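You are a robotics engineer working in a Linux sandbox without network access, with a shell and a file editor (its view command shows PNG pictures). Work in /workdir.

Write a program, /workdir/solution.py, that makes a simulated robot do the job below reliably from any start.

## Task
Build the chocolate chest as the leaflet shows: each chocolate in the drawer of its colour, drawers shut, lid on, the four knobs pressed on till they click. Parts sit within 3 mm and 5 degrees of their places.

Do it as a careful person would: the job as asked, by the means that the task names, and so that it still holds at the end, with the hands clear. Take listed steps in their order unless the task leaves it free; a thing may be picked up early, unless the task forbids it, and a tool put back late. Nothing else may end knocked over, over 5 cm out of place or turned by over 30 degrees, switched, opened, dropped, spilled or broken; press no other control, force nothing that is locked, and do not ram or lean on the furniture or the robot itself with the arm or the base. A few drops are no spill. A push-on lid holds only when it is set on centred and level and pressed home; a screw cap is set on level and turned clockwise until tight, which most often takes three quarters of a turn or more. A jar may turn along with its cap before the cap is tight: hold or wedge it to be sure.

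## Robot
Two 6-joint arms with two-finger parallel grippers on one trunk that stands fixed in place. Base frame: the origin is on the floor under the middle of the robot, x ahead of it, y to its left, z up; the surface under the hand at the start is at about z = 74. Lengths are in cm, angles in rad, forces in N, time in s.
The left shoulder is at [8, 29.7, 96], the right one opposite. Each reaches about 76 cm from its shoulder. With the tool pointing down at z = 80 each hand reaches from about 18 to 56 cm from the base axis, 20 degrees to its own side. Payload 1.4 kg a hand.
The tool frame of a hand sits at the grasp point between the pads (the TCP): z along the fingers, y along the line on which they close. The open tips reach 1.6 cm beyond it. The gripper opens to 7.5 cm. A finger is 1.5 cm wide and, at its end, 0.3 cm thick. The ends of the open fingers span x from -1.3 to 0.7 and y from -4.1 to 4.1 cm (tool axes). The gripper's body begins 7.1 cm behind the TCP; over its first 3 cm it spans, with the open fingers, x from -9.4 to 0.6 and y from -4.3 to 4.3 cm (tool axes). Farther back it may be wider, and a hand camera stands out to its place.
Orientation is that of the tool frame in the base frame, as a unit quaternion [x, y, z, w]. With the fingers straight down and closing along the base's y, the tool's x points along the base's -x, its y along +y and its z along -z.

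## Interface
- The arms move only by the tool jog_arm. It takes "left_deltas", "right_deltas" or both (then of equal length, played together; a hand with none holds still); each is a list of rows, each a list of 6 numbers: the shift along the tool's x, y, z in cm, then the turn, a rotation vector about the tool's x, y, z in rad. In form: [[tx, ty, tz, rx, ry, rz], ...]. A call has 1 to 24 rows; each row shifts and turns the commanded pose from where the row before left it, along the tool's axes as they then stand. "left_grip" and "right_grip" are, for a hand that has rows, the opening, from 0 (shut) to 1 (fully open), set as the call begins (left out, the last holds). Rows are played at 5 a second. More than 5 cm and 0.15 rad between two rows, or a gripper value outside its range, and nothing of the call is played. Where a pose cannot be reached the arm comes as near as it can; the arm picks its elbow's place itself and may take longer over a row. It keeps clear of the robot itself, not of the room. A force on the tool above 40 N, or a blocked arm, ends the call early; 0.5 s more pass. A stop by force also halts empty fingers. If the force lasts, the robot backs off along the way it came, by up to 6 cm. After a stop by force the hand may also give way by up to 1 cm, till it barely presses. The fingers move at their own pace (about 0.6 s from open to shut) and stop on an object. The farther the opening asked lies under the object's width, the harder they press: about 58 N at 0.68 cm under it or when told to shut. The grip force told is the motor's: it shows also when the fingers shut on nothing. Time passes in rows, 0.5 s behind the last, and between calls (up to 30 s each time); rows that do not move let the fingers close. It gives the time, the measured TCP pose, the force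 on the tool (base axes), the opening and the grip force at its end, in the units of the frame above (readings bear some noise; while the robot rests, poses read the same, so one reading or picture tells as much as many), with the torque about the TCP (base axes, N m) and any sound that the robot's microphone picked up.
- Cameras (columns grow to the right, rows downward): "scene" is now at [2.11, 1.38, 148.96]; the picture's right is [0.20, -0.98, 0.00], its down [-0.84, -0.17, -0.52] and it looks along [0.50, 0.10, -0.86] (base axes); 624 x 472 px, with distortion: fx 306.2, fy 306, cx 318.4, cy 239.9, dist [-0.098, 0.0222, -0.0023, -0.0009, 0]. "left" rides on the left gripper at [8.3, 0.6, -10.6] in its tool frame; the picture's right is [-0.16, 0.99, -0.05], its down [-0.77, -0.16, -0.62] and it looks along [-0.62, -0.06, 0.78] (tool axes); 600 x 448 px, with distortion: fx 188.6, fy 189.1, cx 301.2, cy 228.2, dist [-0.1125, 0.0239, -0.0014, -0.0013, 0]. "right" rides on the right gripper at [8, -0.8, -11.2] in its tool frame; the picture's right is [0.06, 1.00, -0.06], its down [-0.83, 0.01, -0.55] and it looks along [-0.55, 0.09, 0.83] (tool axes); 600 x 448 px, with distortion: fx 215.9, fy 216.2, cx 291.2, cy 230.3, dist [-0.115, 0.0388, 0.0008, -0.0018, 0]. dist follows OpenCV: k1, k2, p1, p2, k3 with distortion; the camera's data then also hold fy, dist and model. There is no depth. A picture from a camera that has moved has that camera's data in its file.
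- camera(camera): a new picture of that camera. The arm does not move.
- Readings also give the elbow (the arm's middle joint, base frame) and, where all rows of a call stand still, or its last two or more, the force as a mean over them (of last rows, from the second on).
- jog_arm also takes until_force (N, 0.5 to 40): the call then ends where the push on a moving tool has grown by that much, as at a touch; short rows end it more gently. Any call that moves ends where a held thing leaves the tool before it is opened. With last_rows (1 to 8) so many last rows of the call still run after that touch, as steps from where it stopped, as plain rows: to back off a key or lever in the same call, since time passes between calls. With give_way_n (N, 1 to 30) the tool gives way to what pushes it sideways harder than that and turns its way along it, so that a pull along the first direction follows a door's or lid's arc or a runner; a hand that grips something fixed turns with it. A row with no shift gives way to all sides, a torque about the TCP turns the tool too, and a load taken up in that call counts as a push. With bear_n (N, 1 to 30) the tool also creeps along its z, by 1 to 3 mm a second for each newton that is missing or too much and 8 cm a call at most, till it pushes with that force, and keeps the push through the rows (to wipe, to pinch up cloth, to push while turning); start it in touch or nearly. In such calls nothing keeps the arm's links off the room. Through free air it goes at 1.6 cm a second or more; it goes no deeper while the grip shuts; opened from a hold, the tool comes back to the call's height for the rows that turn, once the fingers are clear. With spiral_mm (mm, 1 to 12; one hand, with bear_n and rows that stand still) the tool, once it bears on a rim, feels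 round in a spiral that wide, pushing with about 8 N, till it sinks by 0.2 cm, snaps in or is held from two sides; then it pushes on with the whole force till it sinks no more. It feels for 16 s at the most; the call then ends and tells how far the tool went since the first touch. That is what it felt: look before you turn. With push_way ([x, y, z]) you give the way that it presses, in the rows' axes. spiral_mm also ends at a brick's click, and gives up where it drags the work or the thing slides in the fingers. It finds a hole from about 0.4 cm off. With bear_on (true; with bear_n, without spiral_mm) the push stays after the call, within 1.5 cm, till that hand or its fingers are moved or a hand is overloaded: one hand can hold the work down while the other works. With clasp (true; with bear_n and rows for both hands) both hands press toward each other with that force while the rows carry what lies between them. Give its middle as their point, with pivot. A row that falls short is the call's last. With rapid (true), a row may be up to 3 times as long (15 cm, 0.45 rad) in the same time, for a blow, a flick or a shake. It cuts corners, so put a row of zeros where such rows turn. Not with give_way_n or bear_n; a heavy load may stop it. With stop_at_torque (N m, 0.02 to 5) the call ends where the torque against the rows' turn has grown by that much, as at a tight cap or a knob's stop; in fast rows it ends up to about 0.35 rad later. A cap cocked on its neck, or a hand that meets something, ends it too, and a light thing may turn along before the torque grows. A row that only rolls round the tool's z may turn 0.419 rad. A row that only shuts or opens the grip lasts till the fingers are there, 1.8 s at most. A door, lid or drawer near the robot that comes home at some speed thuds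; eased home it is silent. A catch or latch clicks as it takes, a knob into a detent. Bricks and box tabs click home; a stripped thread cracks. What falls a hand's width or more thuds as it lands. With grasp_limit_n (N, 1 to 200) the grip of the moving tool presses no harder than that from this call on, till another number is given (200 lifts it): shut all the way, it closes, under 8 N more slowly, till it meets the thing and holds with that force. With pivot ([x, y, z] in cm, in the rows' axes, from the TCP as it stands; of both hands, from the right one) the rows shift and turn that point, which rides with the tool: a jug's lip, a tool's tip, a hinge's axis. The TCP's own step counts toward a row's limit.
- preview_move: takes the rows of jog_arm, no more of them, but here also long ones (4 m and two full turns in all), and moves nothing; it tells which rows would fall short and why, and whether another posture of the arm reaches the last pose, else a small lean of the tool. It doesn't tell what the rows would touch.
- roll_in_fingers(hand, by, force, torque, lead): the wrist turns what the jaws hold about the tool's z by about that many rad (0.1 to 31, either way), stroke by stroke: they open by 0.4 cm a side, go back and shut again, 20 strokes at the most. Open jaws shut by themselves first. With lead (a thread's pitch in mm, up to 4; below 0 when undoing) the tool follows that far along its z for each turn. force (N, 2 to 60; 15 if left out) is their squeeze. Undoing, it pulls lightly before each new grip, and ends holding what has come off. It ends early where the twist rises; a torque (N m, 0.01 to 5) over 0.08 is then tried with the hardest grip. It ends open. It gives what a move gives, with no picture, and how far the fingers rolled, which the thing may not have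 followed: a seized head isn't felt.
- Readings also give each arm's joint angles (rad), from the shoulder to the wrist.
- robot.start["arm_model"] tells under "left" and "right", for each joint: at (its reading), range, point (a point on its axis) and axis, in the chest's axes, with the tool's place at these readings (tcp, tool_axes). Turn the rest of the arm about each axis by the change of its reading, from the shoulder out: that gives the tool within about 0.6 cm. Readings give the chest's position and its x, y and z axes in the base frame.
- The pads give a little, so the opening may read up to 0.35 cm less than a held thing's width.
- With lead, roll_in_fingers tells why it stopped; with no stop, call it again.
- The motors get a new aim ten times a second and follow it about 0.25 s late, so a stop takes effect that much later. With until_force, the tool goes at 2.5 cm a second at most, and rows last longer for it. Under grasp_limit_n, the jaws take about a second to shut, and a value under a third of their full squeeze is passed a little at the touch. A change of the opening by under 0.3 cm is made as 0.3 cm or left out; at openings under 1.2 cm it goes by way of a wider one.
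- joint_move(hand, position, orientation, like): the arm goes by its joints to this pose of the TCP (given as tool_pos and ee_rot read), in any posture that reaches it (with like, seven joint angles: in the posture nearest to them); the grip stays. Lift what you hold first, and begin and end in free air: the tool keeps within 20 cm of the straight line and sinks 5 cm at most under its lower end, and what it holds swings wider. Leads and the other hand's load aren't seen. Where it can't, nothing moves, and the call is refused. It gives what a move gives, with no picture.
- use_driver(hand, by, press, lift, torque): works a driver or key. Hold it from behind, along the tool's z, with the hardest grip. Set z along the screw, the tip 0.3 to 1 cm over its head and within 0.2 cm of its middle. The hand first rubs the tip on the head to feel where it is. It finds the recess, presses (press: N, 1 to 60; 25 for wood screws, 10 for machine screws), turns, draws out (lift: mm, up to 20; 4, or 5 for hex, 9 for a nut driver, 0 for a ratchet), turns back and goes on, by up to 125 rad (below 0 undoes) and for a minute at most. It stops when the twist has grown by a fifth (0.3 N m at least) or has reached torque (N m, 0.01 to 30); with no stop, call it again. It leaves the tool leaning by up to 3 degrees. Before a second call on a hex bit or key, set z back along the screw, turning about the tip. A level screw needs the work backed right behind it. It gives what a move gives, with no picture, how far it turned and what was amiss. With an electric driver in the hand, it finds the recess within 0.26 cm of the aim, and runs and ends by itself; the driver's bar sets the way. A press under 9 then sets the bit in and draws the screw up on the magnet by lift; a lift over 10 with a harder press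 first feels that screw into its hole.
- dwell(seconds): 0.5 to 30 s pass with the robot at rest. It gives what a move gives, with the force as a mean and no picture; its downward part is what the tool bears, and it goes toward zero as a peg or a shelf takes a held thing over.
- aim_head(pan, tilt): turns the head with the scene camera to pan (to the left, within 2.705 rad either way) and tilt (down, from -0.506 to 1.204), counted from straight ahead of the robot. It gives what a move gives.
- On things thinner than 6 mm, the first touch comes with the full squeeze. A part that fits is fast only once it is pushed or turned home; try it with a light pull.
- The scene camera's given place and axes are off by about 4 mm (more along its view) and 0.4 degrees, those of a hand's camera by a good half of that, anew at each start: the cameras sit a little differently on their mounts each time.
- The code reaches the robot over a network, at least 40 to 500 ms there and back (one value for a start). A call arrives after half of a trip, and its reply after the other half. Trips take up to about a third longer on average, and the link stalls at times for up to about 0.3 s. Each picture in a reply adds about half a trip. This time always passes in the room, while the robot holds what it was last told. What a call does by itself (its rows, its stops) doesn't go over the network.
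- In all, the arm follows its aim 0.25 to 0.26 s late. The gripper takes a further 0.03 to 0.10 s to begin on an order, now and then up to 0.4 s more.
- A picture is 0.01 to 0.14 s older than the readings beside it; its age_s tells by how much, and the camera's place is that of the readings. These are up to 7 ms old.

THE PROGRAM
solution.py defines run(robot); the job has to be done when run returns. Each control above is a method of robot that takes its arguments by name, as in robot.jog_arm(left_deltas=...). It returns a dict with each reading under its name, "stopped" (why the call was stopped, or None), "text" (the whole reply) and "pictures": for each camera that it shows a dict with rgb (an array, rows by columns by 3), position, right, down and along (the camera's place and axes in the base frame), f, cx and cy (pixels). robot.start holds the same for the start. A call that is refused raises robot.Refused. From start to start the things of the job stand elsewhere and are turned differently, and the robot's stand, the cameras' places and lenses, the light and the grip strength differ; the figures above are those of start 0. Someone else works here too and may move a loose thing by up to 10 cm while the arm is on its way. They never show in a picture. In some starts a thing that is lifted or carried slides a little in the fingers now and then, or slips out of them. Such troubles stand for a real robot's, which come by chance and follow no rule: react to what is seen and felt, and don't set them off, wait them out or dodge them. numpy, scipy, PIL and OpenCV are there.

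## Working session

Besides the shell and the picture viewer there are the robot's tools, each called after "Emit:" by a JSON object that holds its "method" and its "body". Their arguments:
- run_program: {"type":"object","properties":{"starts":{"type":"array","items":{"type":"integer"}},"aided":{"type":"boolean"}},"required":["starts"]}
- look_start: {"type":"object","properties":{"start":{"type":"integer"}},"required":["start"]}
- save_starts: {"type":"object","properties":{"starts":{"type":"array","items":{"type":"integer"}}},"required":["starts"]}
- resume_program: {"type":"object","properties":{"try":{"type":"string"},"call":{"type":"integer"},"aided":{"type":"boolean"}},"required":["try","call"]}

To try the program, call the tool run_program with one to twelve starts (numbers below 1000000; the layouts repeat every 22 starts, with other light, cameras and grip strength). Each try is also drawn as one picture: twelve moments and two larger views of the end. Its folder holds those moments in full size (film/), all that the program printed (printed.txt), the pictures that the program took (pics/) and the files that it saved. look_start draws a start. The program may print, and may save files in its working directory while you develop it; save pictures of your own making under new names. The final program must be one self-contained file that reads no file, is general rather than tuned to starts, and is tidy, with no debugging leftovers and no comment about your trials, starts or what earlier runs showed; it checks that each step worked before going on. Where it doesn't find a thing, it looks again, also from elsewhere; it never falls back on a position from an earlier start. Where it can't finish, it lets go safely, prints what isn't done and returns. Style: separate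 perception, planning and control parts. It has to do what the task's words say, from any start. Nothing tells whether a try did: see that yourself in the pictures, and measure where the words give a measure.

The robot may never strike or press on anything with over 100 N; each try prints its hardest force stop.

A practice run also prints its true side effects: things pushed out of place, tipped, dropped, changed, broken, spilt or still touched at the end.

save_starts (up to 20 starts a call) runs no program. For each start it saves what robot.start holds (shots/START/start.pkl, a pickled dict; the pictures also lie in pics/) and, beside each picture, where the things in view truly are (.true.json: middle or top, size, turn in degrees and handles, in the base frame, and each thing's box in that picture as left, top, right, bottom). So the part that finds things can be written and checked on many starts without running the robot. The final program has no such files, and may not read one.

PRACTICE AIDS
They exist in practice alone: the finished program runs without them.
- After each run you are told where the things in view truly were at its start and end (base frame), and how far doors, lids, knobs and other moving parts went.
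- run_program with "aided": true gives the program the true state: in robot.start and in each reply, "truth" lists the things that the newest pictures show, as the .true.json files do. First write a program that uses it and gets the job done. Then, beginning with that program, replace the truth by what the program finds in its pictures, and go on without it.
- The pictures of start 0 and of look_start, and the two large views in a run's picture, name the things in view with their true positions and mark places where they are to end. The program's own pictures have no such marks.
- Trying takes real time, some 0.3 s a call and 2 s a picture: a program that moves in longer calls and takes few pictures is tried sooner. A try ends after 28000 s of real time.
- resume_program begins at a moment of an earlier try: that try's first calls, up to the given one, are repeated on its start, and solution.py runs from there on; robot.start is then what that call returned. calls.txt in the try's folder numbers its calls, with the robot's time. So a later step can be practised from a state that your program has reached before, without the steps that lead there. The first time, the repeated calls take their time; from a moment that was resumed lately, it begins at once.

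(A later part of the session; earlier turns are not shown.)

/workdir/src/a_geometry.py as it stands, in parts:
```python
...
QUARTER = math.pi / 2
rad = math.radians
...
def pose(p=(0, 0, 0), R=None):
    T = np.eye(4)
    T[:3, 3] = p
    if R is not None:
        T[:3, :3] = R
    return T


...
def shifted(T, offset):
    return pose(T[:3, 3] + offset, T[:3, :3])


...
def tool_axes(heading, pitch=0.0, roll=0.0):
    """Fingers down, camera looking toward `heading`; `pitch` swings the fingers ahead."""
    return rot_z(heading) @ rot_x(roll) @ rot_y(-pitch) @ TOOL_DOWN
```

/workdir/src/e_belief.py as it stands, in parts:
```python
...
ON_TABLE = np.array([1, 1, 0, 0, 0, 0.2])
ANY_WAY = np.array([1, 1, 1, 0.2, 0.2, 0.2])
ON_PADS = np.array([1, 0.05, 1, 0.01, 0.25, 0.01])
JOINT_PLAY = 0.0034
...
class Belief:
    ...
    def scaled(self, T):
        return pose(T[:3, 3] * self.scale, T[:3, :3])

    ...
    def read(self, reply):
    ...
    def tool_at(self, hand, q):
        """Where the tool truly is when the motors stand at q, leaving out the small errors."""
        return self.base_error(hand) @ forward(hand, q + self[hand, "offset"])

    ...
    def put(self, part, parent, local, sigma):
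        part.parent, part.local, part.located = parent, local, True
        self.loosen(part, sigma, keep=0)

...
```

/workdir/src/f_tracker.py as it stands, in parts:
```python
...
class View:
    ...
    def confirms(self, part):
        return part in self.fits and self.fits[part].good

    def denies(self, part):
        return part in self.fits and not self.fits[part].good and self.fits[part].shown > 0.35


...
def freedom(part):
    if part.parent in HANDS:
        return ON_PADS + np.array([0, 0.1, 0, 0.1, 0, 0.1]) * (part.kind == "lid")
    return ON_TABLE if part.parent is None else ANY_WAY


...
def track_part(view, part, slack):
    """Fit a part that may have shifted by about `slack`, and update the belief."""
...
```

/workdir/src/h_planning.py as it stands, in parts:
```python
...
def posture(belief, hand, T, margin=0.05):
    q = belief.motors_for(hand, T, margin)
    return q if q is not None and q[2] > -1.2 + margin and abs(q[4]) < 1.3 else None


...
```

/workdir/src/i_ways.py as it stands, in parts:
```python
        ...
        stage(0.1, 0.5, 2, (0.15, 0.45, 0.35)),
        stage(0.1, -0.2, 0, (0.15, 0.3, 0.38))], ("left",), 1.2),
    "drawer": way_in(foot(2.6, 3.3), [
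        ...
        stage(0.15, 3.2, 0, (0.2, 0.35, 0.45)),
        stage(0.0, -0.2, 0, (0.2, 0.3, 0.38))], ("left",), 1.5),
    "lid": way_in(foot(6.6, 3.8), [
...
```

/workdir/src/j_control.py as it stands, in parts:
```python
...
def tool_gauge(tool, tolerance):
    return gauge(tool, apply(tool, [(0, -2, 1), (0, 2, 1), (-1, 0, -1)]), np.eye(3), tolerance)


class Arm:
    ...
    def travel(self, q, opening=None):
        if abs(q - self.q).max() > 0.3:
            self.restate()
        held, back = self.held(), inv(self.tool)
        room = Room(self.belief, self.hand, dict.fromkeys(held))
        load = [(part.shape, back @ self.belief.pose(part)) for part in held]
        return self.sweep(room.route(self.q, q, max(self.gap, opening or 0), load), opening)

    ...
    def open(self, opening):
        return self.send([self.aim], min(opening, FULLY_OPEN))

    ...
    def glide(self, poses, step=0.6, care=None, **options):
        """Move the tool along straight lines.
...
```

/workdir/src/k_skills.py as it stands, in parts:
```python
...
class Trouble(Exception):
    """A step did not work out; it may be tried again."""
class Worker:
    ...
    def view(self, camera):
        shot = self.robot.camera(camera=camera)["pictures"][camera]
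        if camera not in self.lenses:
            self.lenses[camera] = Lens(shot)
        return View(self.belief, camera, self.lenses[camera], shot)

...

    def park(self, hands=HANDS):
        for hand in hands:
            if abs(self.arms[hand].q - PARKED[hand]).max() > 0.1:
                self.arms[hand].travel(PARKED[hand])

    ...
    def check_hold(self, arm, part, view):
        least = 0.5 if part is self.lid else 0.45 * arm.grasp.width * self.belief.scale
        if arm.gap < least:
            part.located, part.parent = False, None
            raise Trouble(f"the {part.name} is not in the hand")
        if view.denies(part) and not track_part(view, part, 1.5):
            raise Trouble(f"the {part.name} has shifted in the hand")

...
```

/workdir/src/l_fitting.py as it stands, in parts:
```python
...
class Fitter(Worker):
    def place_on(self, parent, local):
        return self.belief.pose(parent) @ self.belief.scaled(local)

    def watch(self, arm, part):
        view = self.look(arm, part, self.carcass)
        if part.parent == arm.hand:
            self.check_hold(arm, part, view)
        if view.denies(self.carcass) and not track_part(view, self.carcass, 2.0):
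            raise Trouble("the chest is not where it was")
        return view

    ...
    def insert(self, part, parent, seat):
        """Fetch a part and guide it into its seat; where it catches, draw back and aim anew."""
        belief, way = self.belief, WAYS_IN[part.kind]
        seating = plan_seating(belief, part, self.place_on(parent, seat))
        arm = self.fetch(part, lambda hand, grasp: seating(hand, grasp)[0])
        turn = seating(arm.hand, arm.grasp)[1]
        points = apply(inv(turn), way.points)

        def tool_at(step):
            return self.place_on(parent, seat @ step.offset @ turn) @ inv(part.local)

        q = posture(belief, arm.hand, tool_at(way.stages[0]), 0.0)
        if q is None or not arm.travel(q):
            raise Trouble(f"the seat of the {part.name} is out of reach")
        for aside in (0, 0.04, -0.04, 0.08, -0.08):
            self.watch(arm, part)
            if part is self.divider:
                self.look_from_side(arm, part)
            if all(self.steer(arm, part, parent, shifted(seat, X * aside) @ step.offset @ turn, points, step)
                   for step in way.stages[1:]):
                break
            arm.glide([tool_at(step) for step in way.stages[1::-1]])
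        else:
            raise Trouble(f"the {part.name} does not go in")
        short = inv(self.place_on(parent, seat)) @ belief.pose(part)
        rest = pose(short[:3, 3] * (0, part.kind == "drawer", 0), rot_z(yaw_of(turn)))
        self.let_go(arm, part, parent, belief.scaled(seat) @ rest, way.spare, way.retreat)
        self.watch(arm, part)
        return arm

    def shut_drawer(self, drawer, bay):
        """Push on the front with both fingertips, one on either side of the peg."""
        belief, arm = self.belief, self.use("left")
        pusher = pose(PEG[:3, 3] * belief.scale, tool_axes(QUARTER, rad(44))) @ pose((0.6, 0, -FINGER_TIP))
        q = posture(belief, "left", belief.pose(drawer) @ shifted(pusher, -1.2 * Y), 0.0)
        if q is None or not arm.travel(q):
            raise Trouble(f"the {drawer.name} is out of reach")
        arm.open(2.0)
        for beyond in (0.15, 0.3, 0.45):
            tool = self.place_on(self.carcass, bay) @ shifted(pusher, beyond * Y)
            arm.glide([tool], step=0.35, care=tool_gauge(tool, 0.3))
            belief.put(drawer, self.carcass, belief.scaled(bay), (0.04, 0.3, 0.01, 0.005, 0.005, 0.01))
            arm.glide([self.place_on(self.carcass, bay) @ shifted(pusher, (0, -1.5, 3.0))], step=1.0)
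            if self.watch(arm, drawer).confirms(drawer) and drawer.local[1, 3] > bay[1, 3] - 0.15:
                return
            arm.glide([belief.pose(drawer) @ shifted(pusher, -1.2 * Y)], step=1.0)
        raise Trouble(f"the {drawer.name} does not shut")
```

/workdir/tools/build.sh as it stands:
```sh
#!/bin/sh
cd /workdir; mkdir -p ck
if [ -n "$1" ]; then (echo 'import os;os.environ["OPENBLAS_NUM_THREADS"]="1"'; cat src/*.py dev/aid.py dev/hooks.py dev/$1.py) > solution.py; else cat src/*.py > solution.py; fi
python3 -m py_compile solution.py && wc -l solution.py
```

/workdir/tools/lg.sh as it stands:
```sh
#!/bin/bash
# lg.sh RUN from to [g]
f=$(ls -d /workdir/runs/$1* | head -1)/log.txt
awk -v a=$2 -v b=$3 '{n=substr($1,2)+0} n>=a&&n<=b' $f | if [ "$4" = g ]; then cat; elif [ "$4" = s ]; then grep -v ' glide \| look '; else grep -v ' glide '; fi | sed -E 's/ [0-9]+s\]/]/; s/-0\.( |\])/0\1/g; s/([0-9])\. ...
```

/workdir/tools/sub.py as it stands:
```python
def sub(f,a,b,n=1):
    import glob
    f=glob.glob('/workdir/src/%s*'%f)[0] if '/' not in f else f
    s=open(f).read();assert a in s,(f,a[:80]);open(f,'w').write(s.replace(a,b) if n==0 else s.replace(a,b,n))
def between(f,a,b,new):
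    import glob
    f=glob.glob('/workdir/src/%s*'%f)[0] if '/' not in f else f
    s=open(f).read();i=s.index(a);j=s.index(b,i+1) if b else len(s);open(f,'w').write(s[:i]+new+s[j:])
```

```bash
cd /workdir && ls runs | tail -8; ls runs/028_start2 | head -20; ls runs/028_start2/film | head -30; tools/lg.sh 028_start2 440 540
```

```text
021_start2
021_start21
021_start7
028_start2
028_start21
028_start7
calls.txt
film
film.png
log.txt
ov
pics
printed.txt
solution.py
00_0s.png
01_32s.png
02_60s.png
03_100s.png
04_146s.png
05_204s.png
06_256s.png
07_358s.png
08_476s.png
09_622s.png
10_686s.png
11_768s.png
[440] look l [0 -0.1 0 0 0 0] 4 | red drawer 1 0.83 0.93 0.90 [0 0 0 0 0 0] | carcass 1 0.84 0.97 0.58 [0 0 0 0 0 0]
[440] STEER red drawer [-7.3 0.35] True [0.5 0.7 -0.5] [0.2 0.5 -0.3] F [0 0 0]
[442] look l [-0.3 0.3 0.4 0 0 -0.1] 4 | red drawer 1 0.85 0.94 0.88 [0 0 0 0 0 0] | carcass 1 0.89 0.97 0.56 [0 0 0 0 0 0]
[444] look l [-0.2 -0.2 0.2 0 -0.1 0] 4 | red drawer 1 0.82 0.94 0.84 [0 0 0 0 0 0] | carcass 1 0.88 0.93 0.56 [0 0 0 0 0 0]
[444] STEER red drawer [-5.8 0.25] True [-0.2 -1.6 -0.2] [-0.5 -1.8 0.5] F [1 -1 0]
[446] look l [0.2 0.7 0 -0.1 -0.1 0.1] 4 | red drawer 1 0.91 0.91 0.64 [0 0 0 0 0 0] | carcass 1 0.93 0.92 0.52 [0 0 0 0 0 0]
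[446] STEER red drawer [-2.6 0.05] True [-0.2 -4.3 0.6] [0.1 -4.1 1.6] F [-2 0 0]
[449] look l [0.1 0.3 0 0 -0.1 0] 4 | red drawer 1 0.87 0.90 0.74 [0.6 3.2 0.3 -0.8 -0.6 0.6] | carcass 1 0.85 0.88 0.46 [0 0 0 0 0 0]
[449] INSERTED red drawer [0.6 -25.4 0.3 -0.8 -0.6 0.6]
[457] look l [0.3 -0.2 -0.3 0.1 -0.1 0.2] 6 | red drawer 1 0.91 0.93 0.95 [-0.2 1 0.1 0 -0.1 -0.2] | carcass 1 0.72 0.85 0.37 [0 0 0 0 0 0]
[457] SHUT red drawer [-0.2 1 0.1 0 -0.1 -0.2]
[458] CHECKPOINT 6
[458] PICK purple drawer left sides [0 -2.5 1.7] 42 0 at [55 52] -101
[463] look l [0.5 0.3 -0.1 -0.1 0.1 0] 3 | purple drawer 1 0.84 0.93 1.00 [0 0 0 0 0 0]
[465] look l [-0.1 0 -0.1 0 0 0] 3 | purple drawer 1 0.85 0.92 1.00 [0 0 0 0 0 0]
[468] gap 4.92 of 5.0 8.4 force [-0.82 -0.35 0.73]
[470] look l [0 -0.1 -0.1 0 0 0] 2 | purple drawer 1 0.95 0.95 0.99 [0.1 0.3 0 -0.3 0 0]
[475] look l [0.3 -0.2 -0.3 0.1 0 0.1] 5 | purple drawer 1 0.91 0.97 0.99 [0 0.1 -0.1 0 0 0] | carcass 1 0.71 0.67 0.23 [0 0 0 0 0 0]
[477] look l [0.3 -0.1 -0.2 0 0 0.1] 5 | purple drawer 1 0.91 0.98 0.99 [0 0 0 0 0 0] | carcass 1 0.80 0.73 0.26 [0 0 0 0 0 0]
[477] STEER purple drawer [-7.3 0.35] True [0.2 -0.6 -1] [0 -0.8 -0.4] F [0 1 0]
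[479] look l [0.3 0.1 -0.1 0 0 0.1] 5 | purple drawer 1 0.96 0.97 0.99 [0 0 0 0 0 0] | carcass 1 0.83 0.69 0.28 [0 0 0 0 0 0]
[479] STEER purple drawer [-5.8 0.25] True [0.1 1.4 1] [-0.2 1.1 0.6] F [-1 0 1]
[481] look l [0.3 -0.1 -0.4 0.1 -0.1 0.1] 5 | purple drawer 1 0.82 0.99 0.99 [0 0 0 0 0 0] | carcass 1 0.78 0.77 0.29 [0 0 0 0 0 0]
[481] STEER purple drawer [-2.6 0.05] True [0 1 1.4] [-0.5 0.5 1.5] F [0 0 1]
[484] look l [0.3 0.4 0 -0.1 -0.1 0.1] 5 | purple drawer 1 0.94 0.98 1.00 [-0.7 -0.4 1.5 0.6 0.1 0] | carcass 1 0.87 0.78 0.33 [0 0 0 0 0 0]
[484] INSERTED purple drawer [-0.7 -24 1.6 0.6 0.1 0]
[491] look l [0.3 0 -0.2 0 -0.1 0.1] 6 | purple drawer 1 0.80 0.97 0.96 [-0.4 1.1 0.1 -0.2 0 -0.4] | carcass 1 0.77 0.80 0.34 [0 0 0 0 0 0]
[491] SHUT purple drawer [-0.4 1.1 0.1 -0.2 0 -0.4]
[492] CHECKPOINT 7
[492] PICK red choc left round [0 0 1.55] 20 0 at [57 14] -3
[497] look l [0.1 -0.3 0.2 0 0 0.1] 5 | red choc 1 1.00 0.92 1.00 [0 0 0 0 0 0.1]
[499] look l [0.3 0.1 0 0 -0.1 0.1] 5 | red choc 1 1.00 0.95 1.00 [0 0 0 0 0 0.1]
[501] gap 2.48 of 2.55 4.0 force [-0.67 0.1 0.18]
[503] look l [0 -0.5 0.1 0.1 0 -0.1] 5 | red choc 1 1.00 0.96 0.97 [1.1 -0.4 0.3 0.1 0.9 0]
[508] look l [0 0.3 -0.5 0.1 0 0.1] 8 | red choc 1 1.00 1.00 0.97 [0.2 -0.1 -0.4 0 0 0] | carcass 1 0.92 0.85 0.28 [0 0 0 0 0 0]
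[512] look l [-0.5 -0.2 -0.1 0.1 0 0] 8 | red choc 1 0.78 1.00 0.97 [0.1 0 -0.3 0 -0.1 0] | carcass 1 0.86 0.90 0.27 [0 0 0 0 0 0]
[512] STEER red choc [0 3.4] True [0.3 -0.2 -0.1] [0.3 -0.2 -0.1] F [0 0 0]
[517] look l [-0.2 0.1 -0.2 0 0 0.1] 7 | red choc 0 0.38 1.00 0.94 [0 0 0 0 0 0] | carcass 1 0.83 0.88 0.29 [0 0 0 0 0 0]
[517] PRINT the red choc has shifted in the hand; trying again
[517] SETDOWN red choc [46 16] 0
[522] look l [-0.3 0.1 0.2 0 0 0] 4 | red choc 1 1.00 0.95 0.97 [0.5 -0.2 -0.2 0.1 0.5 0]
[529] look l [0 0.2 0.4 0 0 0] 4 | red choc 1 1.00 0.97 1.00 [-1.1 0.5 0 0 0 0]
[532] SURVEY missing []
[532] PICK red choc left round [0 0 1.55] 10 0 at [46 16] 0
[535] look l [0 0.3 0.1 -0.1 0 -0.1] 6 | red choc 1 1.00 0.90 1.00 [-0.1 0 0 0 0 0]
[537] look l [-0.1 0 0.1 0 0 0.1] 4 | red choc 1 1.00 0.93 1.00 [0 0 0 0 0 0]
[540] gap 2.48 of 2.55 5.5 force [-0.17 0 0.5]
```

View /workdir/start0/pics/000_scene.png

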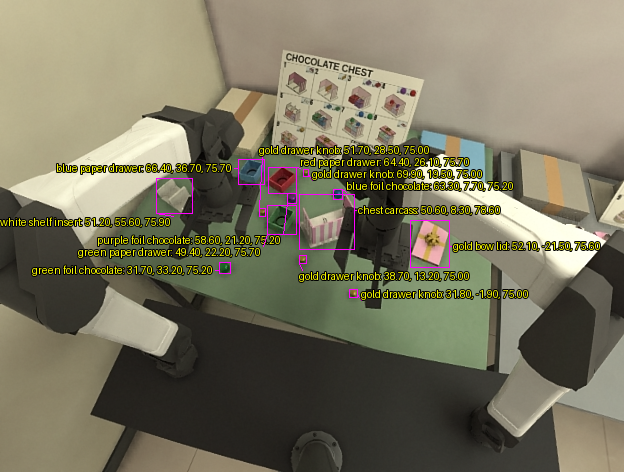

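```bash
cd /workdir && cat tools/ov.py | head -50; python3 tools/ov.py 028_start2 3 400 3 491 512 517; tools/lg.sh 028_start7 530 600 | head -50
```

```text
# ov.py RUN zoom size cols calls...   -> /tmp/ov.png
exec(open('/workdir/dev/lib2.py').read())
run=sorted(glob.glob('/workdir/runs/%s*'%sys.argv[1]))[0];zoom=float(sys.argv[2]);size=int(sys.argv[3]);cols=int(sys.argv[4])
ims=[]
js={f:json.load(open(f)) for f in sorted(glob.glob(run+'/pics/*.json'))}
for c in sys.argv[5:]:
    raw=c.endswith('r');c=int(c.rstrip('r'))
    d=pickle.load(open(run+'/ov/%03d.pkl'%c,'rb'));cam,gain,told,mat,gap,items=d[:6]
    cands=[f for f in js if cam in os.path.basename(f) and norm(np.array(js[f]['position'])-told[:3,3])<0.05]
    if len(d)>6:f=min(cands,key=lambda f:abs(int(cv2.imread(f[:-4]+'png').sum(dtype='i8'))-d[6]))
    else:f=min(cands,key=lambda f:abs(int(os.path.basename(f)[:3])-c*1.2))
    shot=dict(js[f]);shot['rgb']=cv2.imread(f[:-4]+'png')[...,::-1];shot.setdefault('f',shot.get('fx'))
    L=Lens(shot);L.gain=gain;img=L.develop(shot['rgb'])
    v=cv2.resize(np.clip(img[...,::-1],0,255).astype('u1'),None,fx=zoom,fy=zoom,interpolation=cv2.INTER_CUBIC)
    placed=[(gripper_shape(round(max(gap,0)*50)/50) if isinstance(k,str) else shape_of(*k),T,s) for k,T,s,*_ in items]
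    cen=L.centre;best=1e9
    if placed:
        st=Stage(L,placed,mat)
        for i,(k,T,s,good,fitted,foc) in enumerate(items):
            o=st.outline(i,5/zoom+1)
            if foc and placed[i][0].radius<best:best=placed[i][0].radius;cen=L.project(apply(T,placed[i][0].middle))
            col=(255,255,0) if good else (0,0,255) if fitted else (0,255,255)
            if not raw:
              for u in o.pixels:
                u=np.round((u+.5)*zoom-.5).astype(int);v[u[1]:u[1]+1+(zoom>2),u[0]:u[0]+1+(zoom>2)]=col
    if size:
        x0,y0=(np.clip(cen-size/2,0,np.array(L.size)-size)*zoom).astype(int);v=v[y0:y0+int(size*zoom),x0:x0+int(size*zoom)]
    v=np.ascontiguousarray(v[::-1,::-1] if cam!='scene' else v);cv2.putText(v,'%d %s'%(c,os.path.basename(f)[:-5]),(3,14),0,0.5,(0,255,255),1);ims.append(v)
grid(ims,cols,'/tmp/ov.png')
[536] look l [0.1 -0.1 0 0 0 0] 6 | blue drawer 1 0.74 0.98 0.94 [0.4 0 0.1 -0.2 0.1 0.2] | carcass 1 0.86 0.85 0.41 [0 0 0 0 0 0]
[536] SHUT blue drawer [0.4 0 0.1 -0.2 0.1 0.2]
[537] CHECKPOINT 6
[537] PICK red drawer left wall [0 3.28 2.3] 0 0 at [37 27] -70
[540] look l [0.5 0.1 0 0 0.1 0.1] 1 | red drawer 1 0.79 0.92 1.00 [0 0 0 0 0 0]
[542] look l [-0.1 0.1 -0.1 0 0 0] 1 | red drawer 1 0.80 0.93 0.96 [0 0 0 0 0 0]
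[544] gap 0.11 of 0.2 57.7 force [0.17 -0.07 1.19]
[546] look l [0 0 -0.1 0 0 0] 1 | red drawer 1 0.81 0.94 0.87 [0.2 0.1 -0.2 0 -0.2 0.1]
[551] look l [0.9 -0.1 -0.2 0.2 0 0.1] 5 | red drawer 1 0.90 0.95 0.87 [0 0 0.1 0 -0.1 0] | carcass 1 0.88 0.90 0.51 [0 0 0 0 0 0]
[556] look l [0.8 0.2 0.2 0 -0.1 0.1] 5 | red drawer 1 0.93 0.95 0.87 [0 0 0.1 0 0 0] | carcass 1 0.87 0.93 0.50 [0 0 0 0 0 0]
[558] look l [0.1 -0.1 0 0 0 0] 5 | red drawer 1 0.91 0.95 0.87 [0 0 0 0 0 0] | carcass 1 0.90 0.94 0.50 [0 0 0 0 0 0]
[558] STEER red drawer [-7.3 0.35] True [0.3 0.7 -0.2] [0.1 0.6 -0.2] F [-1 1 0]
[560] look l [0.6 0.2 0.1 0 0 0.1] 5 | red drawer 1 0.91 0.95 0.81 [0 0 0 0 0 0] | carcass 1 0.85 0.95 0.48 [0 0 0 0 0 0]
[560] STEER red drawer [-5.8 0.25] True [-0.1 1.2 -0.3] [-0.1 1.2 -0.6] F [-1 1 0]
[562] look l [0.6 0 0.4 0 0 0.1] 3 | red drawer 1 0.89 0.96 0.67 [0 0 0 0 0 0] | carcass 1 0.90 0.99 0.45 [0 0 0 0 0 0]
[562] STEER red drawer [-2.6 0.05] True [0.1 -3 0.3] [0.2 -2.9 0.5] F [-1 1 0]
[565] look l [0.6 -0.2 0 0 0.1 0.1] 4 | red drawer 1 0.81 0.93 0.80 [0.6 1.2 0.4 -1.2 -0.3 0.2] | carcass 1 0.91 0.94 0.40 [0 0 0 0 0 0]
[565] INSERTED red drawer [0.6 -27.8 0.4 -1.2 -0.3 0.2]
[573] look l [0.7 -0.1 -0.4 0.1 0.2 0] 6 | red drawer 1 0.82 0.94 0.95 [-0.4 -3.9 1.6 -0.2 0.2 0.1] | carcass 1 0.79 0.73 0.34 [0 0 0 0 0 0]
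[577] look l [-0.5 0.1 -0.1 0 -0.1 -0.1] 6 | red drawer 1 0.81 0.94 0.95 [-0.3 -3.6 1.5 -0.2 0.2 -0.2] | carcass 1 0.79 0.68 0.34 [0 0 0 0 0 0]
[581] look l [-0.2 0.1 -0.3 0 0.1 -0.1] 6 | red drawer 1 0.88 0.93 0.96 [-0.4 -4 1.6 -0.2 0.3 0] | carcass 1 0.79 0.76 0.32 [0 0 0 0 0 0]
[582] PRINT the red drawer does not shut; trying again
[587] SURVEY missing []
[593] look l [-0.6 -0.1 -0.5 0.1 -0.1 -0.1] 6 | red drawer 1 0.90 0.94 0.94 [-0.5 -4.1 1.7 -0.1 0.4 -0.2] | carcass 1 0.75 0.69 0.33 [0 0 0 0 0 0]
[597] look l [-0.7 0 -0.4 0.1 0 -0.2] 6 | red drawer 1 0.88 0.94 0.96 [-0.6 -3.6 1.6 -0.1 0.6 -0.1] | carcass 1 0.79 0.71 0.32 [0 0 0 0 0 0]
```

View /tmp/ov.png

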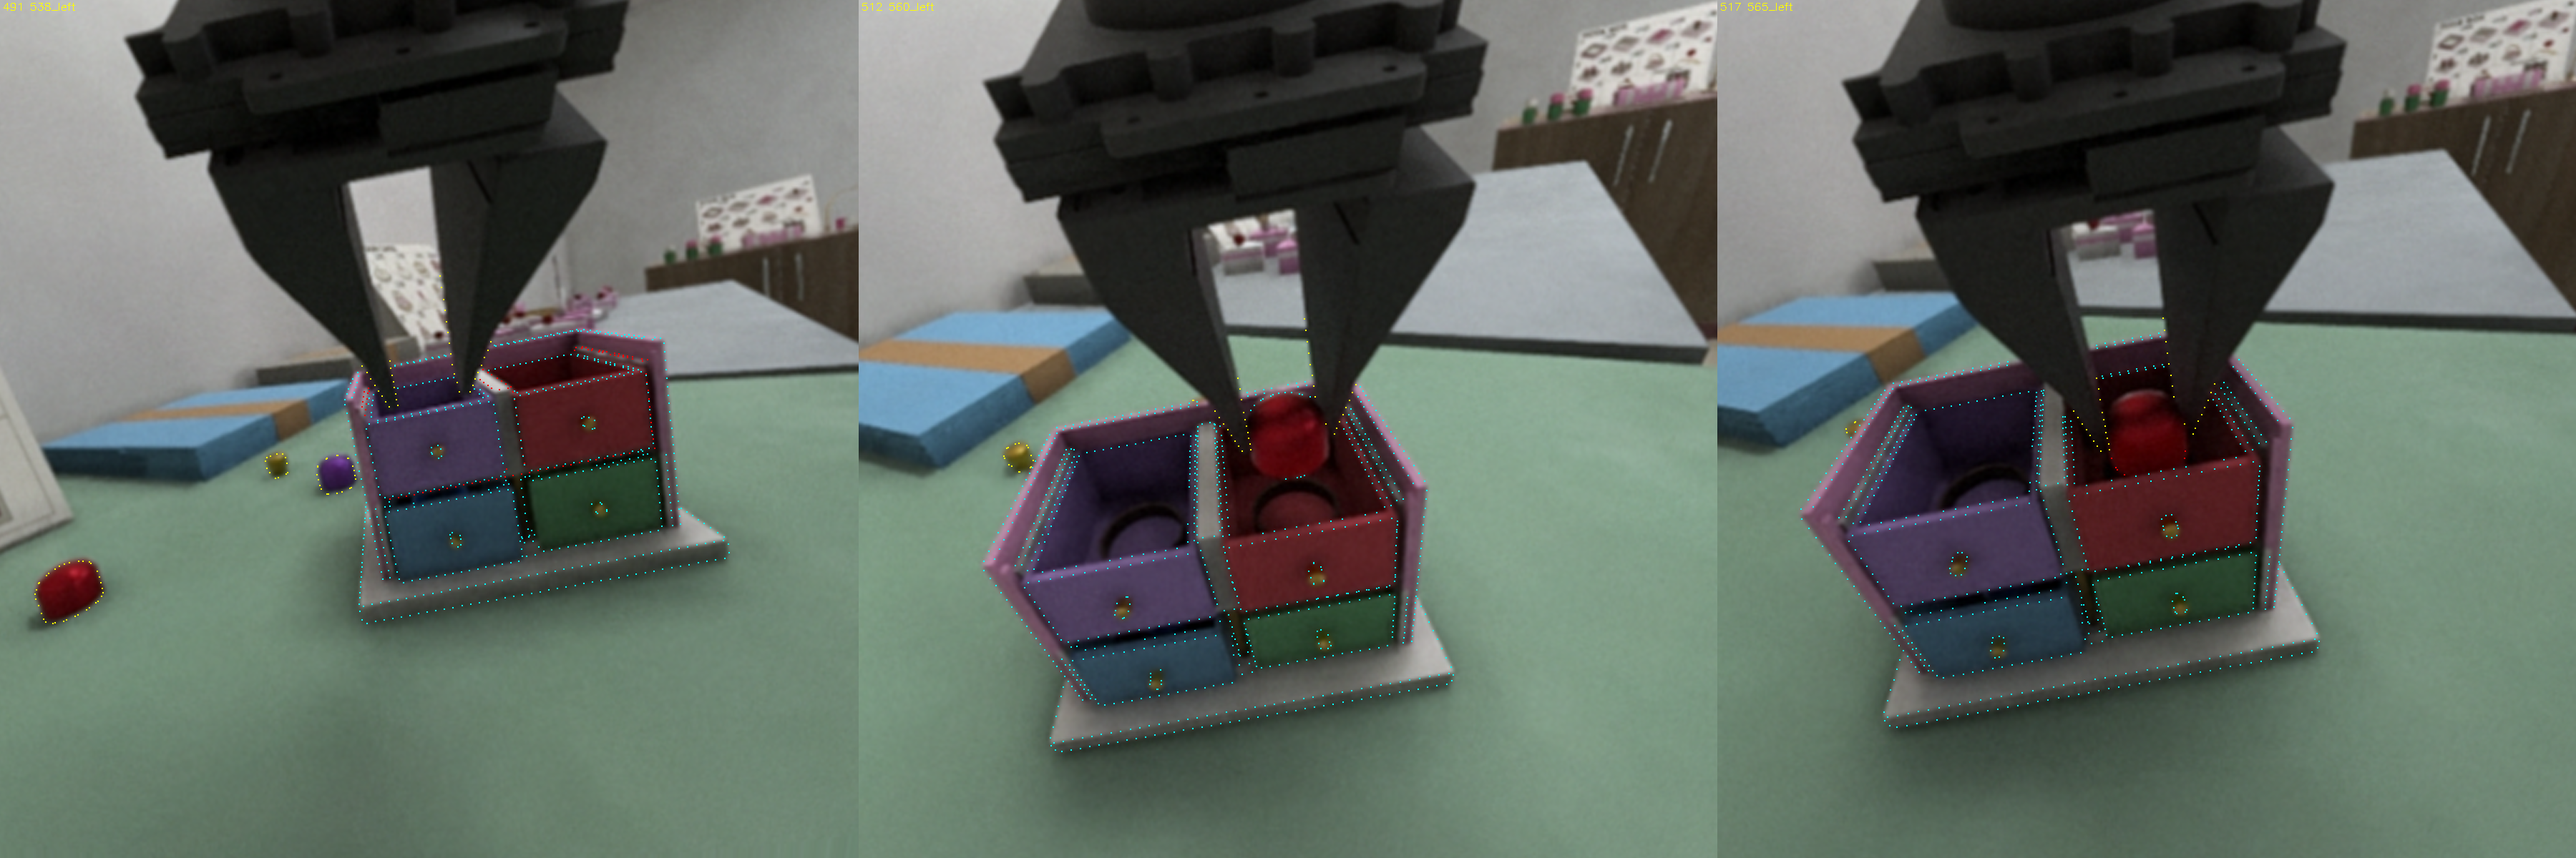

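```bash
cd /workdir && python3 tools/ov.py 028_start7 3 220 2 573 573r; tools/lg.sh 028_start7 300 345 s; tools/lg.sh 028_start21 60 120 s
```

```text
[307] gap 0.63 of 0.72 58.1 force [-0.42 -0.69 0.13]
[334] STEER shelf [-0.35 5.55] True [-0.2 0.1 0.2] [-0.5 -0.3 1.3] F [1 -1 0]
[338] STEER shelf [-0.35 4.4] True [0 -0.1 -1.2] [-0.1 -0.1 0.2] F [-1 1 0]
[340] STEER shelf [0.15 4.35] True [0 -1 -1.7] [-0.1 -1.2 -0.3] F [0 -1 0]
[342] STEER shelf [0.15 3.2] True [0.1 -0.8 1.4] [0.1 -0.6 3.3] F [0 -1 0]
[65] PICK divider left faces [0 -1.2 2.7] 42 0 at [56 47] -1
[77] gap 0.28 of 0.26 51.4 force [0.97 0.09 -0.52]
[99] STEER divider [-0.3 4.1] True [0.1 -0.6 0.1] [-0.1 -0.6 0] F [0 0 -1]
[101] STEER divider [-0.3 2.9] True [0.1 0.7 1.8] [-0.1 0.7 1.8] F [0 0 0]
[103] STEER divider [-0.25 0.6] True [0.3 -0.8 0.4] [0.4 -0.8 0.6] F [0 1 1]
[105] STEER divider [0.1 0.5] True [0.3 -1.8 -0.6] [0.2 -1.8 0.1] F [0 -1 0]
[109] STEER divider [0.1 -0.2] False [0.5 0.8 4.3] [0.1 0.8 4.1] F [-2 2 3]
[117] STOP stopped in row 6 (left hand): the held thing left the tool; the commanded pose is now the measured one
[117] RELAX left [-1 30 -22 -29 -1 11]
[119] PRINT the divider is not in the hand; trying again
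```

View /tmp/ov.png

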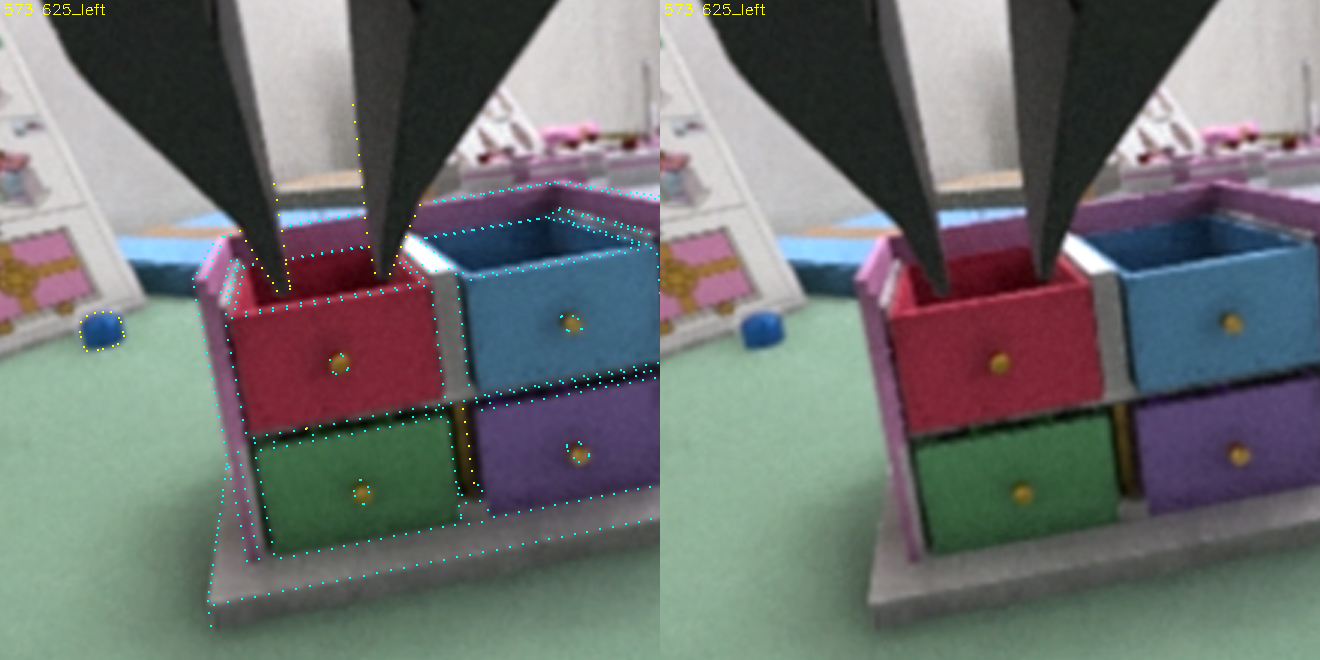

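```bash
cd /workdir && python3 - <<'E'
exec(open('tools/sub.py').read())
sub('k_','''        if view.denies(part) and not track_part(view, part, 1.5):
''','''        if view.denies(part) and view.fits[part].fill < 0.85 and not track_part(view, part, 1.5):
''')
sub('f_','''    return ON_TABLE if part.parent is None else ANY_WAY
''','''    if part.parent is None:
        return ON_TABLE
    return ON_RUNNERS if part.kind == "drawer" else ANY_WAY
''')
sub('e_','''ON_PADS =''','''ON_RUNNERS = np.array([0.3, 1, 0.1, 0.03, 0.02, 0.08])
ON_PADS =''')
between('l_','''        q = posture(belief, "left", belief.pose(drawer) @ shifted(pusher''',None,'''        overlook = pose((0, -3.5, 9.5), tool_axes(QUARTER, rad(15)))
        for beyond in (0.15, 0.3, 0.45):
            self.go(arm, belief.pose(drawer) @ shifted(pusher, -1.2 * Y))
            arm.open(2.0)
            tool = self.place_on(self.carcass, bay) @ shifted(pusher, beyond * Y)
            arm.glide([tool], step=0.35, care=tool_gauge(tool, 0.3))
            belief.put(drawer, self.carcass, belief.scaled(bay), ON_RUNNERS * 0.2)
            arm.glide([self.place_on(self.carcass, bay) @ T
                       for T in (shifted(pusher, (0, -1.5, 3.0)), overlook)], step=1.5)
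            if self.watch(arm, drawer).confirms(drawer) and drawer.local[1, 3] > bay[1, 3] - 0.15:
                return
        raise Trouble(f"the {drawer.name} does not shut")
''')
sub('k_','''    def park(self''','''    def go(self, arm, tool, opening=None):
        q = posture(self.belief, arm.hand, tool, 0.0)
        if q is None or not arm.travel(q, opening):
            raise Trouble(f"the {arm.hand} hand does not get to its place")

    def park(self''')
sub('l_','''        q = posture(belief, arm.hand, tool_at(way.stages[0]), 0.0)
        if q is None or not arm.travel(q):
            raise Trouble(f"the seat of the {part.name} is out of reach")
''','''        self.go(arm, tool_at(way.stages[0]))
''')
sub('i_','(0.15, 0.3, 0.38))]','(0.15, 0.3, 0.5))]')
sub('i_','(0.2, 0.3, 0.38))]','(0.2, 0.3, 0.5))]')
E
tools/lg.sh 028_start7 345 502 s | grep -i 'steer.*-0.2\]\|INSERTED'; tools/build.sh x3
```

```text
[346] STEER shelf [0 -0.2] False [0.2 0.5 3] [0.3 0.6 4.7] F [-2 1 2]
[404] STEER shelf [0 -0.2] False [-0.7 0.5 3] [-0.7 0.4 3.8] F [-1 0 1]
[428] STEER shelf [0 -0.2] False [0.5 0.1 2.9] [0.4 -0.1 4] F [-1 1 2]
[492] STEER shelf [-0.35 4.4] True [0 -0.4 -0.2] [0.3 0.4 1.5] F [2 0 -1]
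[498] STEER shelf [0 -0.2] True [-0.1 0.3 3.4] [-0.3 0 3.7] F [-1 -1 2]
[501] INSERTED shelf [0.2 0.2 1 0.1 -1 179.7]
2435 solution.py
```

Emit:
{"method": "resume_program", "body": {"try": "028_start2", "call": 492, "aided": true}}

```text
start 2: the program ran to its end; ended at 981 s after 299 calls; force stops 0; side effects: none; picture: runs/029_start2/film.png
truly, at the start (base frame, cm): chest carcass middle [49.2, 29.1, 77.5], turned -82.0 degrees; gold divider middle [45.5, 61.9, 75.5], turned 13.0 degrees; white shelf insert middle [20.1, 56.0, 75.1], turned 124.0 degrees; gold bow lid middle [40.7, 4.4, 74.8], turned -176.0 degrees; blue paper drawer middle [60.0, 43.4, 74.8], turned -105.0 degrees; blue foil chocolate middle [61.0, 27.8, 74.3], turned -60.0 degrees; green paper drawer middle [40.9, 38.6, 74.8], turned 116.0 degrees; green foil chocolate middle [53.7, -16.6, 74.3], turned 156.0 degrees; purple paper drawer middle [54.7, 51.8, 74.8], turned -101.0 degrees; purple foil chocolate middle [55.0, -1.6, 74.3], turned 27.0 degrees; red paper drawer middle [34.5, 46.2, 74.8], turned 58.0 degrees; red foil chocolate middle [57.3, 13.8, 74.3], turned 149.0 degrees; gold drawer knob middle [40.1, 31.7, 74.1], turned -40.0 degrees; gold drawer knob middle [62.0, -0.7, 74.1], turned 135.0 degrees; gold drawer knob middle [58.3, 33.5, 74.1], turned 172.0 degrees; gold drawer knob middle [54.3, -11.4, 74.1], turned 109.0 degrees
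truly, at the end (base frame, cm): chest carcass middle [41.6, -1.7, 77.5], turned -135.0 degrees; gold divider middle [41.7, -1.8, 75.7], turned -135.0 degrees; white shelf insert middle [41.7, -1.9, 79.1], turned 44.0 degrees; gold bow lid middle [41.8, -2.0, 82.5], turned -135.0 degrees; blue paper drawer middle [43.3, 0.7, 75.6], turned -135.0 degrees; green paper drawer middle [39.5, -3.7, 75.6], turned -135.0 degrees; purple paper drawer middle [43.5, 0.6, 79.2], turned -137.0 degrees; red paper drawer middle [39.2, -3.5, 79.2], turned -137.0 degrees; gold drawer knob middle [62.0, -0.7, 74.1], turned 135.0 degrees; gold drawer knob middle [54.3, -11.4, 74.1], turned 109.0 degrees
the red chocolate does not go in; trying again
ck8:624 ck9:713 ck10:791 cpu 30 calls 791
```

```bash
cd /workdir && tools/lg.sh 029_start2 500 800 s | cut -c1-110; tools/lg.sh 029_start2 775 800; python3 tools/ov.py 029_start2 2 300 2 713 790 2>&1 | tail -1; ls runs/029_start2/ov | tail -12 | tr '\n' ' '
```

```text
[504] gap 2.51 of 2.55 4.4 force [-1.96 0.71 0.32]
[515] STEER red choc [0 3.4] True [-0.3 -0.7 -1.2] [-0.3 -0.7 -1.2] F [0 0 0]
[517] STEER red choc [0 1.2] True [0.2 0.5 -0.8] [0.2 0.5 -0.8] F [1 0 0]
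[521] STEER red choc [0 0.3] False [0 1.4 2.6] [0 1.4 2.6] F [0 2 1]
[527] STEER red choc [0 3.4] True [0.2 -0.1 2.6] [0.2 -0.1 2.6] F [0 0 1]
[531] STEER red choc [0 1.2] True [-0.1 0.4 -0.1] [-0.1 0.4 -0.1] F [-1 1 1]
[535] STEER red choc [0 0.3] False [-0.1 1.2 3.1] [-0.1 1.2 3.1] F [-2 1 3]
[541] STEER red choc [0 3.4] True [0.1 -0.5 -0.9] [0.1 -0.5 -0.9] F [0 -1 1]
[543] STEER red choc [0 1.2] True [0.1 0.6 0] [0.1 0.6 0] F [-1 0 0]
[547] STEER red choc [0 0.3] False [0.1 0.3 3.3] [0.1 0.3 3.3] F [0 1 1]
[551] STEER red choc [0 3.4] True [-0.5 0.6 2.5] [-0.5 0.6 2.5] F [-1 -1 0]
[560] STEER red choc [0 1.2] True [-0.1 0.1 0.8] [-0.1 0.1 0.8] F [0 0 1]
[564] STEER red choc [0 0.3] False [0.1 -0.5 3.4] [0.1 -0.5 3.4] F [-1 -1 3]
[568] STEER red choc [0 3.4] True [-0.1 -0.3 -1.2] [-0.1 -0.3 -1.2] F [-1 0 0]
[577] STEER red choc [0 1.2] True [-0.1 0.2 1] [-0.1 0.2 1] F [-1 0 0]
[581] STEER red choc [0 0.3] False [0.1 2.6 3.7] [0.1 2.6 3.7] F [-1 1 3]
[582] PRINT the red choc does not go in; trying again
[582] SETDOWN red choc [46 16] 0
[596] SURVEY missing []
[596] PICK red choc left round [0 0 1.55] 10 0 at [46 16] 0
[603] gap 2.48 of 2.55 4.8 force [-0.55 0.43 0.61]
[613] STEER red choc [0 3.4] True [-0.1 1 -0.5] [-0.1 1 -0.5] F [-1 1 1]
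[618] STEER red choc [0 1.2] True [0.1 -0.1 -1.3] [0.1 -0.1 -1.3] F [-1 1 0]
[620] STEER red choc [0 0.3] True [-0.2 0.2 -0.8] [-0.2 0.2 -0.8] F [0 0 0]
[623] INSERTED red choc [0 0 0 0 0 105]
[624] CHECKPOINT 8
[624] PICK purple choc right round [0 0 1.55] 30 0 at [55 -2] -1
[636] gap 2.51 of 2.55 4.9 force [-0.24 -0.37 0.33]
[645] STEER purple choc [0 3.4] True [0 -0.6 1.6] [0 -0.6 1.6] F [0 -1 0]
[648] STEER purple choc [0 1.2] True [0 -0.5 -0.7] [0 -0.5 -0.7] F [0 -1 0]
[652] STEER purple choc [0 0.3] False [-0.8 -0.4 3.1] [-0.8 -0.4 3.1] F [0 -1 2]
[660] STEER purple choc [0 3.4] True [0.2 -0.3 1.3] [0.2 -0.3 1.3] F [-1 0 0]
[670] STEER purple choc [0 1.2] True [-0.2 -0.2 -1.1] [-0.2 -0.2 -1.1] F [-1 0 1]
[674] STEER purple choc [0 0.3] False [0.1 -0.1 3.1] [0.1 -0.1 3.1] F [0 0 3]
[681] STEER purple choc [0 3.4] True [-1.1 0.1 -1.3] [-1.1 0.1 -1.3] F [0 -1 0]
[683] STEER purple choc [0 1.2] True [0.2 0.1 -1.1] [0.2 0.1 -1.1] F [0 0 0]
[687] STEER purple choc [0 0.3] False [-0.2 0.2 3.1] [-0.2 0.2 3.1] F [-2 -1 2]
[691] STEER purple choc [0 3.4] True [0 0.2 -0.7] [0 0.2 -0.7] F [0 0 0]
[693] STEER purple choc [0 1.2] True [0.7 -0.5 -1.4] [0.7 -0.5 -1.4] F [1 0 0]
[697] STEER purple choc [0 0.3] False [1.5 0.3 2.5] [1.5 0.3 2.5] F [0 -1 3]
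[703] STEER purple choc [0 3.4] True [0.5 0.4 -0.8] [0.5 0.4 -0.8] F [-1 -1 1]
[705] STEER purple choc [0 1.2] True [0.2 -0.3 -1.6] [0.2 -0.3 -1.6] F [-1 0 0]
[709] STEER purple choc [0 0.3] True [-1.3 -0.2 2.5] [-1.3 -0.2 2.5] F [0 0 2]
[712] INSERTED purple choc [0 0 0 0 0 45]
[713] CHECKPOINT 9
[713] PICK lid left round [0 0 2.15] 15 0 at [32 22] 0
[724] gap 3.23 of 3.74 60.4 force [0.37 -0.33 0.6]
[751] STEER lid [0 1.3] True [0.2 -1.9 -0.2] [0.2 -1.9 0.7] F [-1 1 -1]
[755] STEER lid [0 -0.25] False [-0.1 1.7 10.1] [-0.1 1.7 10.1] F [-2 1 4]
[760] STEER lid [0 1.3] True [0.3 0.7 -0.3] [0.2 0.5 0.8] F [-1 1 0]
[764] STEER lid [0 -0.25] False [-0.4 2.1 10.5] [-0.5 2 9.7] F [-2 0 5]
[771] STEER lid [0 1.3] True [0 0.2 0] [0.1 0.2 0] F [0 -1 0]
[775] STEER lid [0 -0.25] False [0.5 1.3 8.9] [0.5 1.3 9.1] F [-1 2 4]
[785] STEER lid [0 1.3] True [0 0 -1.3] [-0.3 -0.4 0.1] F [1 -2 -1]
[787] STEER lid [0 -0.25] True [-0.1 0.9 3.4] [-0.1 0.9 3.8] F [1 -1 3]
[790] INSERTED lid [0.6 0.5 0.6 0.3 0.1 -180]
[791] CHECKPOINT 10
[775] look l [-0.1 0.2 -0.1 0 0 0] 5 | lid 1 0.98 0.92 0.97 [0 0 0 0.1 0 0] | carcass 1 0.78 0.81 0.18 [0 0 0 0 0 0]
[775] STEER lid [0 -0.25] False [0.5 1.3 8.9] [0.5 1.3 9.1] F [-1 2 4]
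[777] look l [-0.1 0.2 -0.1 -0.1 0 0] 5 | lid 1 0.98 0.91 0.97 [0 0 0 0.1 0 0] | carcass 1 0.69 0.78 0.19 [0 0 0 0 0 0]
[782] look l [-0.1 0.3 -0.1 -0.1 0 0] 6 | lid 1 0.99 0.92 0.97 [0 0 0 0.1 0 0] | carcass 1 0.69 0.77 0.18 [0 0 0 0 0 0]
[785] look l [-0.1 -0.3 -0.1 0.1 0 0] 6 | lid 1 0.96 0.91 0.97 [0 0 0 0 0 0] | carcass 1 0.74 0.85 0.17 [0 0 0 0 0 0]
[785] STEER lid [0 1.3] True [0 0 -1.3] [-0.3 -0.4 0.1] F [1 -2 -1]
[787] look l [0 0.3 -0.1 -0.1 0 0.1] 6 | lid 1 0.99 0.93 0.97 [0 0 0 0 0 0] | carcass 1 0.82 0.81 0.19 [0 0 0 0 0 0]
[787] STEER lid [0 -0.25] True [-0.1 0.9 3.4] [-0.1 0.9 3.8] F [1 -1 3]
[790] look l [0.1 -0.1 0 0 0 0] 6 | lid 1 0.98 0.93 0.99 [-0.6 -0.5 0.6 -0.1 0.2 0] | carcass 1 0.70 0.81 0.17 [0 0 0 0 0 0]
[790] INSERTED lid [0.6 0.5 0.6 0.3 0.1 -180]
[791] CHECKPOINT 10
FileNotFoundError: [Errno 2] No such file or directory: '/workdir/runs/029_start2/ov/713.pkl'
760.pkl 762.pkl 764.pkl 766.pkl 771.pkl 773.pkl 775.pkl 777.pkl 782.pkl 785.pkl 787.pkl 790.pkl 
```

```bash
cd /workdir && python3 tools/ov.py 029_start2 3 170 3 521r 547r 620r 623 652r 712; tools/lg.sh 029_start2 492 521 g | cut -c1-170
```

```text
[492] RESTORED /workdir/ck/636.2_39.74.pkl 7 0.1
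[492] PICK red choc left round [0 0 1.55] 20 0 at [57 14] -3
[497] look l [0 -0.3 0.2 0 0 0] 5 | red choc 1 1.00 0.93 1.00 [0 0 0 0 0 0.1]
[499] look l [0.4 -0.1 -0.1 0 0 0.1] 5 | red choc 1 1.00 0.97 1.00 [0 0 0 0 0 0.2]
[500] glide l True left [3.5 -0.1 2.3 -0.8 0.3 0.4] aim-q [1 11 -3 -17 8 8] way [0 1 0 -1 1 1] dq [3 0 -16 10 -17 2] q2 -0.52
[501] glide l nudge left [-2.5 0 -1.3 -0.9 -0.9 0.5] aim-q [1 18 -2 8 0 1] way [0 1 0 1 0 0] dq [4 10 -16 20 -19 3] q2 -0.52
[502] glide l nudge left [-3.8 -0.1 -2.8 -0.9 -0.9 0.4] aim-q [0 -2 5 -10 3 9] way [0 0 -1 0 0 1] dq [4 11 -9 14 -18 1] q2 -0.53
[503] glide l nudge left [-0.9 0 -1.6 -1 -0.4 0.4] aim-q [2 22 -2 8 0 1] way [0 1 0 1 0 0] dq [5 9 -14 11 -20 2] q2 -0.52
[504] gap 2.51 of 2.55 4.4 force [-1.96 0.71 0.32]
[505] glide l True left [2.6 0 1.4 0 0.4 0] aim-q [0 -20 -9 8 2 1] way [0 -1 -1 1 0 0] dq [-1 0 -7 1 -1 -1] q2 -0.54
[506] look l [0.2 -0.8 0.2 0.1 0 -0.1] 5 | red choc 1 1.00 0.95 0.95 [1.1 -0.2 0.1 0.4 0.9 0]
[511] look l [-0.2 0.4 -0.4 0 0 0.1] 8 | red choc 1 1.00 1.00 0.94 [0.1 -0.2 -0.4 -0.2 0.1 0] | carcass 1 0.89 0.83 0.27 [0 0 0 0 0 0]
[512] glide l True left [0.7 0.4 3.3 0.2 0.4 -0.1] aim-q [0 9 3 -7 -6 0] way [0 1 0 -1 -1 0] dq [-1 -13 7 -1 6 0] q2 -0.14
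[513] glide l nudge left [1.7 0.4 0.4 0.1 0.7 -0.8] aim-q [0 11 3 2 -1 2] way [0 1 0 1 0 1] dq [-1 -6 7 -14 3 -11] q2 -0.14
[514] glide l nudge left [-0.7 0.4 0.4 0 0.1 -0.9] aim-q [1 -2 3 7 0 5] way [0 0 0 1 0 1] dq [-1 -5 7 -4 1 -14] q2 -0.14
[515] look l [-0.1 -0.4 -0.2 0.1 0 0.1] 8 | red choc 1 0.86 1.00 0.94 [-0.8 0.2 -0.5 0 -0.1 0] | carcass 1 0.83 0.84 0.28 [0 0 0 0 0 0]
[515] STEER red choc [0 3.4] True [-0.3 -0.7 -1.2] [-0.3 -0.7 -1.2] F [0 0 0]
[516] glide l True left [0.3 0.5 1.1 0.3 0 0.1] aim-q [-1 9 7 -8 -5 -4] way [0 1 1 -1 -1 -1] dq [-3 -3 -1 3 7 5] q2 -0.11
[517] look l [-0.3 0.3 0.3 -0.1 -0.1 0.1] 6 | red choc 0 0.00 0.00 0.00 [0 0 0 0 0 0] | carcass 1 0.80 0.83 0.30 [0 0 0 0 0 0]
[517] STEER red choc [0 1.2] True [0.2 0.5 -0.8] [0.2 0.5 -0.8] F [1 0 0]
[518] glide l True left [-2.4 0.1 -2.2 0.2 -0.1 0.2] aim-q [2 16 2 -7 0 1] way [0 1 0 -1 0 0] dq [0 0 12 -10 5 5] q2 -0.11
[519] look l [-0.2 -0.1 -0.2 0.1 0 0] 6 | red choc 0 0.00 0.00 0.00 [0 0 0 0 0 0] | carcass 1 0.82 0.85 0.28 [0 0 0 0 0 0]
[520] glide l True left [-2.1 0.1 -1.9 0.2 0 0.1] aim-q [0 15 3 -1 1 0] way [0 1 0 0 0 0] dq [0 -1 11 -10 4 3] q2 -0.11
[521] look l [0 0.1 0 0 0 0] 6 | red choc 0 0.00 0.00 0.00 [0 0 0 0 0 0] | carcass 1 0.82 0.84 0.28 [0 0 0 0 0 0]
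[521] STEER red choc [0 0.3] False [0 1.4 2.6] [0 1.4 2.6] F [0 2 1]
```

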